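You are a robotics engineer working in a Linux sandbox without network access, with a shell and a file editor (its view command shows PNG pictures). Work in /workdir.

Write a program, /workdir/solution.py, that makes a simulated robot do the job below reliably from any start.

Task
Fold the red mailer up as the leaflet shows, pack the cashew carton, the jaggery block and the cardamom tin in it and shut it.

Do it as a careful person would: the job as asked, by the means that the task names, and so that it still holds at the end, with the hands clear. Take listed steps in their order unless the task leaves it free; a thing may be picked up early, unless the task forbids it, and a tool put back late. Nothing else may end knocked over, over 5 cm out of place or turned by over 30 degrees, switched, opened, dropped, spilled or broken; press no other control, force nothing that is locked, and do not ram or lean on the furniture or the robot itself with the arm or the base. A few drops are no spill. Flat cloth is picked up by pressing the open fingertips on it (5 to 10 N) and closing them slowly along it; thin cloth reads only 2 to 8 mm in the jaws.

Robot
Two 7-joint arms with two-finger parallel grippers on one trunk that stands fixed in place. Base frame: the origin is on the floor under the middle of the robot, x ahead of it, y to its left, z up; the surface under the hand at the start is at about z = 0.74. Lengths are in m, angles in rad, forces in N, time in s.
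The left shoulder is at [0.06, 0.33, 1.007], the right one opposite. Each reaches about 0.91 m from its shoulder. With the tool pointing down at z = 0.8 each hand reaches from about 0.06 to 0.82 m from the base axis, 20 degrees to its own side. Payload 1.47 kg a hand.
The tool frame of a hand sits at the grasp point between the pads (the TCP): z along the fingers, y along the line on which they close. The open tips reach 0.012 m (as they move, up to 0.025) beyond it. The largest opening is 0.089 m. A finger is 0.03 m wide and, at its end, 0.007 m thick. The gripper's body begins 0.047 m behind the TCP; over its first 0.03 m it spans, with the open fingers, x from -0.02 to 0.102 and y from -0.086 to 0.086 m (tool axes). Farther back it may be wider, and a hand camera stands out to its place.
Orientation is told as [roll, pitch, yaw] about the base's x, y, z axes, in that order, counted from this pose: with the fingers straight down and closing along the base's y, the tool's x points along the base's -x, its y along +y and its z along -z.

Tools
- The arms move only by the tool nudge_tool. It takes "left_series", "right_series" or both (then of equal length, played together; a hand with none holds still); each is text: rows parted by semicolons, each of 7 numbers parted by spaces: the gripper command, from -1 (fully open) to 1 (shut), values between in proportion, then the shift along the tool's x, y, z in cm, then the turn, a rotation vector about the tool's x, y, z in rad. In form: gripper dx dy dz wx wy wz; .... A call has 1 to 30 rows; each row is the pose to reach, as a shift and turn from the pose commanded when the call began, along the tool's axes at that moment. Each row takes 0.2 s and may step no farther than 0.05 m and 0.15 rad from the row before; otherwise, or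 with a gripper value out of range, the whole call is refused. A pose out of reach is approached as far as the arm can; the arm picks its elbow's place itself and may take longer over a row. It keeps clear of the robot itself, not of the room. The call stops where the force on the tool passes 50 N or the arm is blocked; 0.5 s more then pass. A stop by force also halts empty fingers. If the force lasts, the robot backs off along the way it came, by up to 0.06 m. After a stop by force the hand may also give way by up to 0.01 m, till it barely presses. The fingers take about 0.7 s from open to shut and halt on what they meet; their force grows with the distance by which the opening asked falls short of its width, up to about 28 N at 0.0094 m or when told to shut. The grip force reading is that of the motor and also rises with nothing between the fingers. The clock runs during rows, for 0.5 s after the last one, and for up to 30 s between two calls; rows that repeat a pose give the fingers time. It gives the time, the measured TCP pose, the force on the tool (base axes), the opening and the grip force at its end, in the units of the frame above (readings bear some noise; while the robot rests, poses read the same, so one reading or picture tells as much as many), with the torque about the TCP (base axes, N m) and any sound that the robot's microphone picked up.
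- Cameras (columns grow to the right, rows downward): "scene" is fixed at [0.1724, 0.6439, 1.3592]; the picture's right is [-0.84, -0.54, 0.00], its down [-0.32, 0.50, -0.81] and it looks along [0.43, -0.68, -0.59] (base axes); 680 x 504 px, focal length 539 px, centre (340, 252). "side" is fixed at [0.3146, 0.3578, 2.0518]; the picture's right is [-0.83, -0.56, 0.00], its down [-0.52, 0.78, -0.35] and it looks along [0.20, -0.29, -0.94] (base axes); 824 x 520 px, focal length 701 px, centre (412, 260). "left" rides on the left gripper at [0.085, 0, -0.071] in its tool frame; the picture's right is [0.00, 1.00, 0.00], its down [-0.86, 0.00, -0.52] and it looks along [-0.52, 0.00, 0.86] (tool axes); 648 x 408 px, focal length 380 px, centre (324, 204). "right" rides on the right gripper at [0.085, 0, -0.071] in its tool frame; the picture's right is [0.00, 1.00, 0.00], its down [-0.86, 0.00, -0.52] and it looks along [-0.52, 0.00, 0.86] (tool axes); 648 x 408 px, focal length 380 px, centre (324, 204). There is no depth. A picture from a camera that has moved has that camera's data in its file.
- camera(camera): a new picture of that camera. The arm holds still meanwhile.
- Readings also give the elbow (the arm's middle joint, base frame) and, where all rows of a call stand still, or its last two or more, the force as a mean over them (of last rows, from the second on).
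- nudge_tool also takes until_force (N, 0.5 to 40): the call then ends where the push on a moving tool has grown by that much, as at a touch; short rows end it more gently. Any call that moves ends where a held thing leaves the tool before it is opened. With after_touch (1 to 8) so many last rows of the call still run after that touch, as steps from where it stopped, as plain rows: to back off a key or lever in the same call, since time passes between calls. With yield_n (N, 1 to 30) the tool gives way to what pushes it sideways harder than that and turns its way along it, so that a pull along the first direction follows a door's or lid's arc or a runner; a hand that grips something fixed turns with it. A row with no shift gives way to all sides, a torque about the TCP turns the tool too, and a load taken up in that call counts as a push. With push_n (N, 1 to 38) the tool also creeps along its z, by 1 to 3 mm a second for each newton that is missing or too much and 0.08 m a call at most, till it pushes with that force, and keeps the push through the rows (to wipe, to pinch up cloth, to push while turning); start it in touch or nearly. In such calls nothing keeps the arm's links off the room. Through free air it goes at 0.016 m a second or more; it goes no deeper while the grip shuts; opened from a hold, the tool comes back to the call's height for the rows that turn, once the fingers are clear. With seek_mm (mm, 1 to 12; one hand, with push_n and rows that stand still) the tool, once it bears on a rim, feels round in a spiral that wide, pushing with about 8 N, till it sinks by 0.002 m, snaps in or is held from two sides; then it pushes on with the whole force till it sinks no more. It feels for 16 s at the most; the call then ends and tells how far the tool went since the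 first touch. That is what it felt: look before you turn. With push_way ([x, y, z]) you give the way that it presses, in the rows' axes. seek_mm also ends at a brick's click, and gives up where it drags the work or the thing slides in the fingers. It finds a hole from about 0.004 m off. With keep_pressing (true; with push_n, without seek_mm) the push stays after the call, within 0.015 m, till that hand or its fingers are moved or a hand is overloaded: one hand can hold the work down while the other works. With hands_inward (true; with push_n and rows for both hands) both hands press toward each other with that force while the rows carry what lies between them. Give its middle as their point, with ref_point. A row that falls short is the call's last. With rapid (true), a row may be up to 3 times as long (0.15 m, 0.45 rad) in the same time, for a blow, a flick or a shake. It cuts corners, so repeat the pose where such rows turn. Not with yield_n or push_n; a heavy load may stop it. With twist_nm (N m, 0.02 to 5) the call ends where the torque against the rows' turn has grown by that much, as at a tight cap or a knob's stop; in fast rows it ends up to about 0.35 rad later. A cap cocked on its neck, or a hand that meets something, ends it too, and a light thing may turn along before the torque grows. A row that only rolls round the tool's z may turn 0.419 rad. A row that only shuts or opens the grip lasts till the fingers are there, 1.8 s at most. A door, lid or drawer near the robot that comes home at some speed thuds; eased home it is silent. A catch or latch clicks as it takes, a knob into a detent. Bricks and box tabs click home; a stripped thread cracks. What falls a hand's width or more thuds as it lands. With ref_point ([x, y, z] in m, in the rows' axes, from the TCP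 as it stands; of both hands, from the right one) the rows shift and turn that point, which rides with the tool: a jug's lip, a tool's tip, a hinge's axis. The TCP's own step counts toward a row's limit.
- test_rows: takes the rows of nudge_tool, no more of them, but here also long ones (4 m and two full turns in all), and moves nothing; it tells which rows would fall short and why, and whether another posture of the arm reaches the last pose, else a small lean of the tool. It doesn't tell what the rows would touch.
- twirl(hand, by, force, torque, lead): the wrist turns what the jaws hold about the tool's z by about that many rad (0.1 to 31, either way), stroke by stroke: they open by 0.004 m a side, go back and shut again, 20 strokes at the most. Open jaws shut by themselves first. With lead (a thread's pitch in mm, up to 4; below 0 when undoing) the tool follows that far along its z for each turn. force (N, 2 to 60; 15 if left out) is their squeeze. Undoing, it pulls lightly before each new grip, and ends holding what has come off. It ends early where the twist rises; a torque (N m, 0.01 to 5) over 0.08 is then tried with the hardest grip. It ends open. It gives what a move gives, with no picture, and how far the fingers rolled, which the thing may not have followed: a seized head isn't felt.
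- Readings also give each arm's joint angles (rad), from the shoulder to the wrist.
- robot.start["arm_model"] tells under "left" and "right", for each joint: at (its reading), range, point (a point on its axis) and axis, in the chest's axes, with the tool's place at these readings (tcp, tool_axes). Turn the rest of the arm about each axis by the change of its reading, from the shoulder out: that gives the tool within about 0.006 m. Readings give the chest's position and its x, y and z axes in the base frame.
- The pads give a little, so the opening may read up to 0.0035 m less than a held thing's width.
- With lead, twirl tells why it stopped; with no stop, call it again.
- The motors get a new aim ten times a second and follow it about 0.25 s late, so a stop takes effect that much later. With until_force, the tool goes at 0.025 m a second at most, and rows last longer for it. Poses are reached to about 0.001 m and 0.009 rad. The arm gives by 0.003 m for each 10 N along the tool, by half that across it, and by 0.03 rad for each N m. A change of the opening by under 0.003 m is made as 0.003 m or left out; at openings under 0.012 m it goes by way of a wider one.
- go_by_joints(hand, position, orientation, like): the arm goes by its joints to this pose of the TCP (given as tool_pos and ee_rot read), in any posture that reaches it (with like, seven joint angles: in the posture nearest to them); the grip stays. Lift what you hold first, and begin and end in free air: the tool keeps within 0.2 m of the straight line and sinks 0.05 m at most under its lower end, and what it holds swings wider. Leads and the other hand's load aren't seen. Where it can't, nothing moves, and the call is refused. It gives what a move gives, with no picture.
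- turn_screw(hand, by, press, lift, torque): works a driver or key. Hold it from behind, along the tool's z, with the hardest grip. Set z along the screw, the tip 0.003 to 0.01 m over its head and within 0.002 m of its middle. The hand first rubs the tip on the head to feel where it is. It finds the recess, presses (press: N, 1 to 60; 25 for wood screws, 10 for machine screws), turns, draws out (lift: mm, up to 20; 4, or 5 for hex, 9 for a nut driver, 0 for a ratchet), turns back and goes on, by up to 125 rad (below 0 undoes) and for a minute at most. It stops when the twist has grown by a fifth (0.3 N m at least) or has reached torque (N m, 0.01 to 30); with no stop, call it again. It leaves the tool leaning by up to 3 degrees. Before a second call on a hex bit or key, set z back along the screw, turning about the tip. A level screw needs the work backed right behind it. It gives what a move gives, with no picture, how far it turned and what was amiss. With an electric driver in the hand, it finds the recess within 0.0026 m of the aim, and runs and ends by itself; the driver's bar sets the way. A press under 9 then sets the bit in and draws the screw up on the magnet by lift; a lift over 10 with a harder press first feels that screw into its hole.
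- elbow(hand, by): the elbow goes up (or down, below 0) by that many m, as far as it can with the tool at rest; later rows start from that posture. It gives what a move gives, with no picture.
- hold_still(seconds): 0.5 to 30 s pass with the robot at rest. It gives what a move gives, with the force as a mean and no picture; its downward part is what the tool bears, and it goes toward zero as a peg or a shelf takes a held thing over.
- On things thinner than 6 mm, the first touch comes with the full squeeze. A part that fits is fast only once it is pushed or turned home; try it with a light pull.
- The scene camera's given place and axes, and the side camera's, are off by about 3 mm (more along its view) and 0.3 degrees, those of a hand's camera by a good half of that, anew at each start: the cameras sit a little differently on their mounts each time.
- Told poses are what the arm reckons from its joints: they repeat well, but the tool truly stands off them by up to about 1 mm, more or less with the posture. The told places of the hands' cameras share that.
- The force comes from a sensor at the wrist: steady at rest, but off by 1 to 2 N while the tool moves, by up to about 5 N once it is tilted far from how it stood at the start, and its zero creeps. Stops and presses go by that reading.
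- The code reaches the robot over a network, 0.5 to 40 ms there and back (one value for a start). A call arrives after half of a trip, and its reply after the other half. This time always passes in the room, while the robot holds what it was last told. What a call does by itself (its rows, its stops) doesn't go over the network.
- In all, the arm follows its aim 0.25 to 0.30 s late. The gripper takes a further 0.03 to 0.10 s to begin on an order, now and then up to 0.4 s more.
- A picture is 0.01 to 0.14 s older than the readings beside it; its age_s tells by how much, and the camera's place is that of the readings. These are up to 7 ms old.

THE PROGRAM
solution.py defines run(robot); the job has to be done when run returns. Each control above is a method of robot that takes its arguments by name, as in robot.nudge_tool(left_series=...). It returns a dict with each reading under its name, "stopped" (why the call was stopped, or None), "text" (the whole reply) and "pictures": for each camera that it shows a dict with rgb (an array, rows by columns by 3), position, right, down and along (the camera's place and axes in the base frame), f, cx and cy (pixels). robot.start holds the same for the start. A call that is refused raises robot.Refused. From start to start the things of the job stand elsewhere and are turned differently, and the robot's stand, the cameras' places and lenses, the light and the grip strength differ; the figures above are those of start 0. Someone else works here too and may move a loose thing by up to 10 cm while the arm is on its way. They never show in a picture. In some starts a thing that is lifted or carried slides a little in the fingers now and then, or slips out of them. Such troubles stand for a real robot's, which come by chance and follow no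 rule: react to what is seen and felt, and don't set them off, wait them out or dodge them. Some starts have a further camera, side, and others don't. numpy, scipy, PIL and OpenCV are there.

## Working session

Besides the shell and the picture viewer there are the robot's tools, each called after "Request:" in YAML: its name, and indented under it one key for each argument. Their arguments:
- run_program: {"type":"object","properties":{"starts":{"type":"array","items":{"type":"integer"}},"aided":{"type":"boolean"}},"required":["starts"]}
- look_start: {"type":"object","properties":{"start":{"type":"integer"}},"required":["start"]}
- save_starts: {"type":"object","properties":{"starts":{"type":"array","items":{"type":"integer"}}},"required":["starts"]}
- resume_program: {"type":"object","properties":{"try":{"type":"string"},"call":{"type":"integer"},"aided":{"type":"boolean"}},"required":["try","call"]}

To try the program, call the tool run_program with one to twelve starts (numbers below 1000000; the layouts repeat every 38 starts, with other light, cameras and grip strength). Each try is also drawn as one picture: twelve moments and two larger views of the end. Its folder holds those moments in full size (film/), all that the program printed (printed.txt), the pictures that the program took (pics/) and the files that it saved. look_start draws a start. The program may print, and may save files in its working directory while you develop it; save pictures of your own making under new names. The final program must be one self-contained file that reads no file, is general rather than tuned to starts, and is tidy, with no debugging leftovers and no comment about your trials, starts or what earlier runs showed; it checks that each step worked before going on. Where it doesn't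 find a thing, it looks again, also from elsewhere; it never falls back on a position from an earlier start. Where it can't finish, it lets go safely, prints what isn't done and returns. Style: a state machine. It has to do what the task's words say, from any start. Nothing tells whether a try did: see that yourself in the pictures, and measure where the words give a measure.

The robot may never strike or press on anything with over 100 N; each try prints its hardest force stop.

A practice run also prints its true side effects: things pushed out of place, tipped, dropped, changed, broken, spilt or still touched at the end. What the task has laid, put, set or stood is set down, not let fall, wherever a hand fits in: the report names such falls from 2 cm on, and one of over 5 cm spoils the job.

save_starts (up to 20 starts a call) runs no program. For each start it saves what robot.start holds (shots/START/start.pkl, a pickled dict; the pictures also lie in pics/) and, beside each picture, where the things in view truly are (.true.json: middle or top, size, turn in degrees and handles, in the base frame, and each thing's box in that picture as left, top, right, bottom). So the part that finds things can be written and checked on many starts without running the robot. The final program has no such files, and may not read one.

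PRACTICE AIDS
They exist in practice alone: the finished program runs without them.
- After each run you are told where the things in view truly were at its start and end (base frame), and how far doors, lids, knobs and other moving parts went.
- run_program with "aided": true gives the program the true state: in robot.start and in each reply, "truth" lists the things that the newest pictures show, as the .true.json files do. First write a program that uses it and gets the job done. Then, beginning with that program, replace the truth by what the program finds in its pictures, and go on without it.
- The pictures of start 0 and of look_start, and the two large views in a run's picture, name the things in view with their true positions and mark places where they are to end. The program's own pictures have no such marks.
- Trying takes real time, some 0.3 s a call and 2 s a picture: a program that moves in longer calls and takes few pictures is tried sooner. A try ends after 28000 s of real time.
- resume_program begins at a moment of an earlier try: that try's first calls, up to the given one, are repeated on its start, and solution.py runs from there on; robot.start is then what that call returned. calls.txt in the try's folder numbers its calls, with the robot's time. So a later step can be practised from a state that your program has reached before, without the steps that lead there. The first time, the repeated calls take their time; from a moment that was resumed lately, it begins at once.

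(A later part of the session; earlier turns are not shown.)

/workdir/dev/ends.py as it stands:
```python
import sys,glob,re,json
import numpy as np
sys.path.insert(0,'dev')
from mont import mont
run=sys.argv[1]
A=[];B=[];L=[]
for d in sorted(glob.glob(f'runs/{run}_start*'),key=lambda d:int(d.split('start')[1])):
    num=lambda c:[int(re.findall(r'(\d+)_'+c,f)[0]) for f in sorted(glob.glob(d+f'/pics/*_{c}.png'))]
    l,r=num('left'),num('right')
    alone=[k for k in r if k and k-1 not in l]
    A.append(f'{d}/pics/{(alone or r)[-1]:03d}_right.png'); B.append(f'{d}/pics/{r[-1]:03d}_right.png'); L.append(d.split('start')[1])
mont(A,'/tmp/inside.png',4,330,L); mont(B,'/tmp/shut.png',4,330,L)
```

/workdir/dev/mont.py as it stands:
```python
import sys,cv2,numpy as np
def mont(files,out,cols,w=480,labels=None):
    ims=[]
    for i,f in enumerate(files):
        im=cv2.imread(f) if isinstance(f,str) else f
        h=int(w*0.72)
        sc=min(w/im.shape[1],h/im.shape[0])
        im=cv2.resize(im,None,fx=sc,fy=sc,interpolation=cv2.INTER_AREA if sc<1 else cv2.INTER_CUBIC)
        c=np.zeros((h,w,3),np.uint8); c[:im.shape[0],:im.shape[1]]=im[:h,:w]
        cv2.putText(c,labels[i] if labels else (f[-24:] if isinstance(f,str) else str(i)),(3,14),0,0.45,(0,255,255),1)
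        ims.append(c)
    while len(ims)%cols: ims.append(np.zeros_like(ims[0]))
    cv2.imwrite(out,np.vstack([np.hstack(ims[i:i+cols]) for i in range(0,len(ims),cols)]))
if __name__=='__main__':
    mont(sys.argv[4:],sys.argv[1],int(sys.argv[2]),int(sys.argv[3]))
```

```bash
cd /workdir && cmp solution.py /tmp/final_094.py && echo same && python3 dev/ends.py 094; ls -la /tmp/inside.png /tmp/shut.png; wc -l solution.py
```

```text
same
-rw-r--r-- 1 agent agent 1095558 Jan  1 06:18 /tmp/inside.png
-rw-r--r-- 1 agent agent 1037824 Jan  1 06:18 /tmp/shut.png
1577 solution.py
```

View /tmp/inside.png

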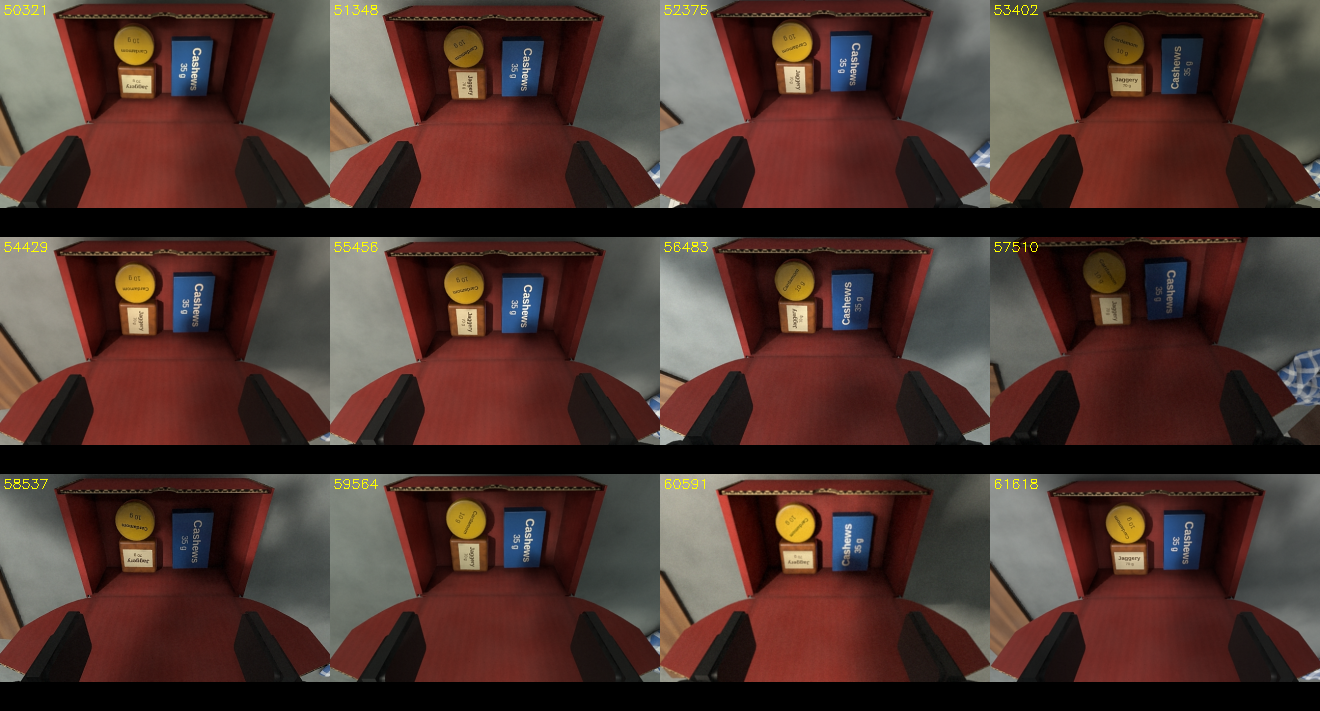

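View /tmp/shut.png

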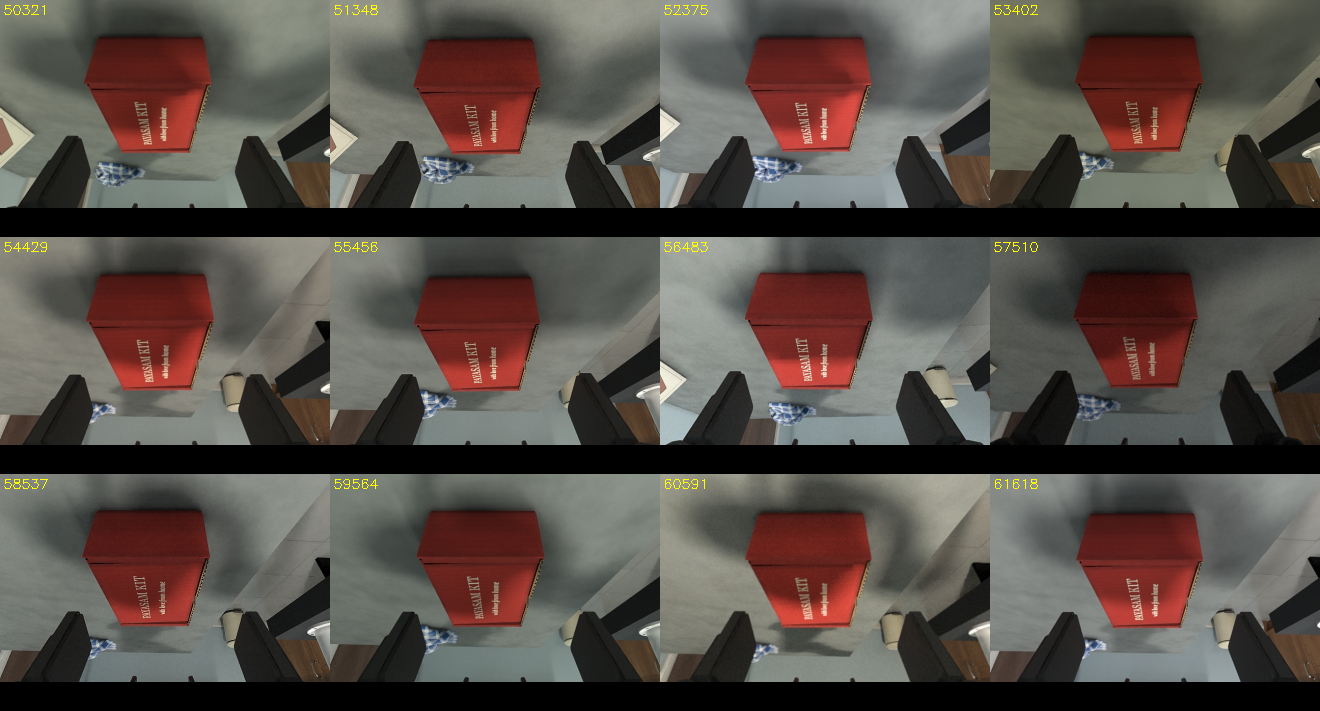

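```bash
cd /workdir && python3 -m py_compile solution.py && echo compiled; grep -nE "truth|open\(|imwrite|pickle|np\.(save|load)|DEBUG|TODO" solution.py; grep -nE "^(import|from) " solution.py; grep -niE "#.*(trial|earlier run|start [0-9])" solution.py; echo checked
```

```text
compiled
7:import re
8:from collections import Counter, namedtuple
10:import cv2
11:import numpy as np
12:from numpy.linalg import norm
13:from scipy.linalg import block_diag
14:from scipy.ndimage import distance_transform_edt, map_coordinates
15:from scipy.optimize import minimize
16:from scipy.spatial import ConvexHull
17:from scipy.spatial.transform import Rotation
checked
```

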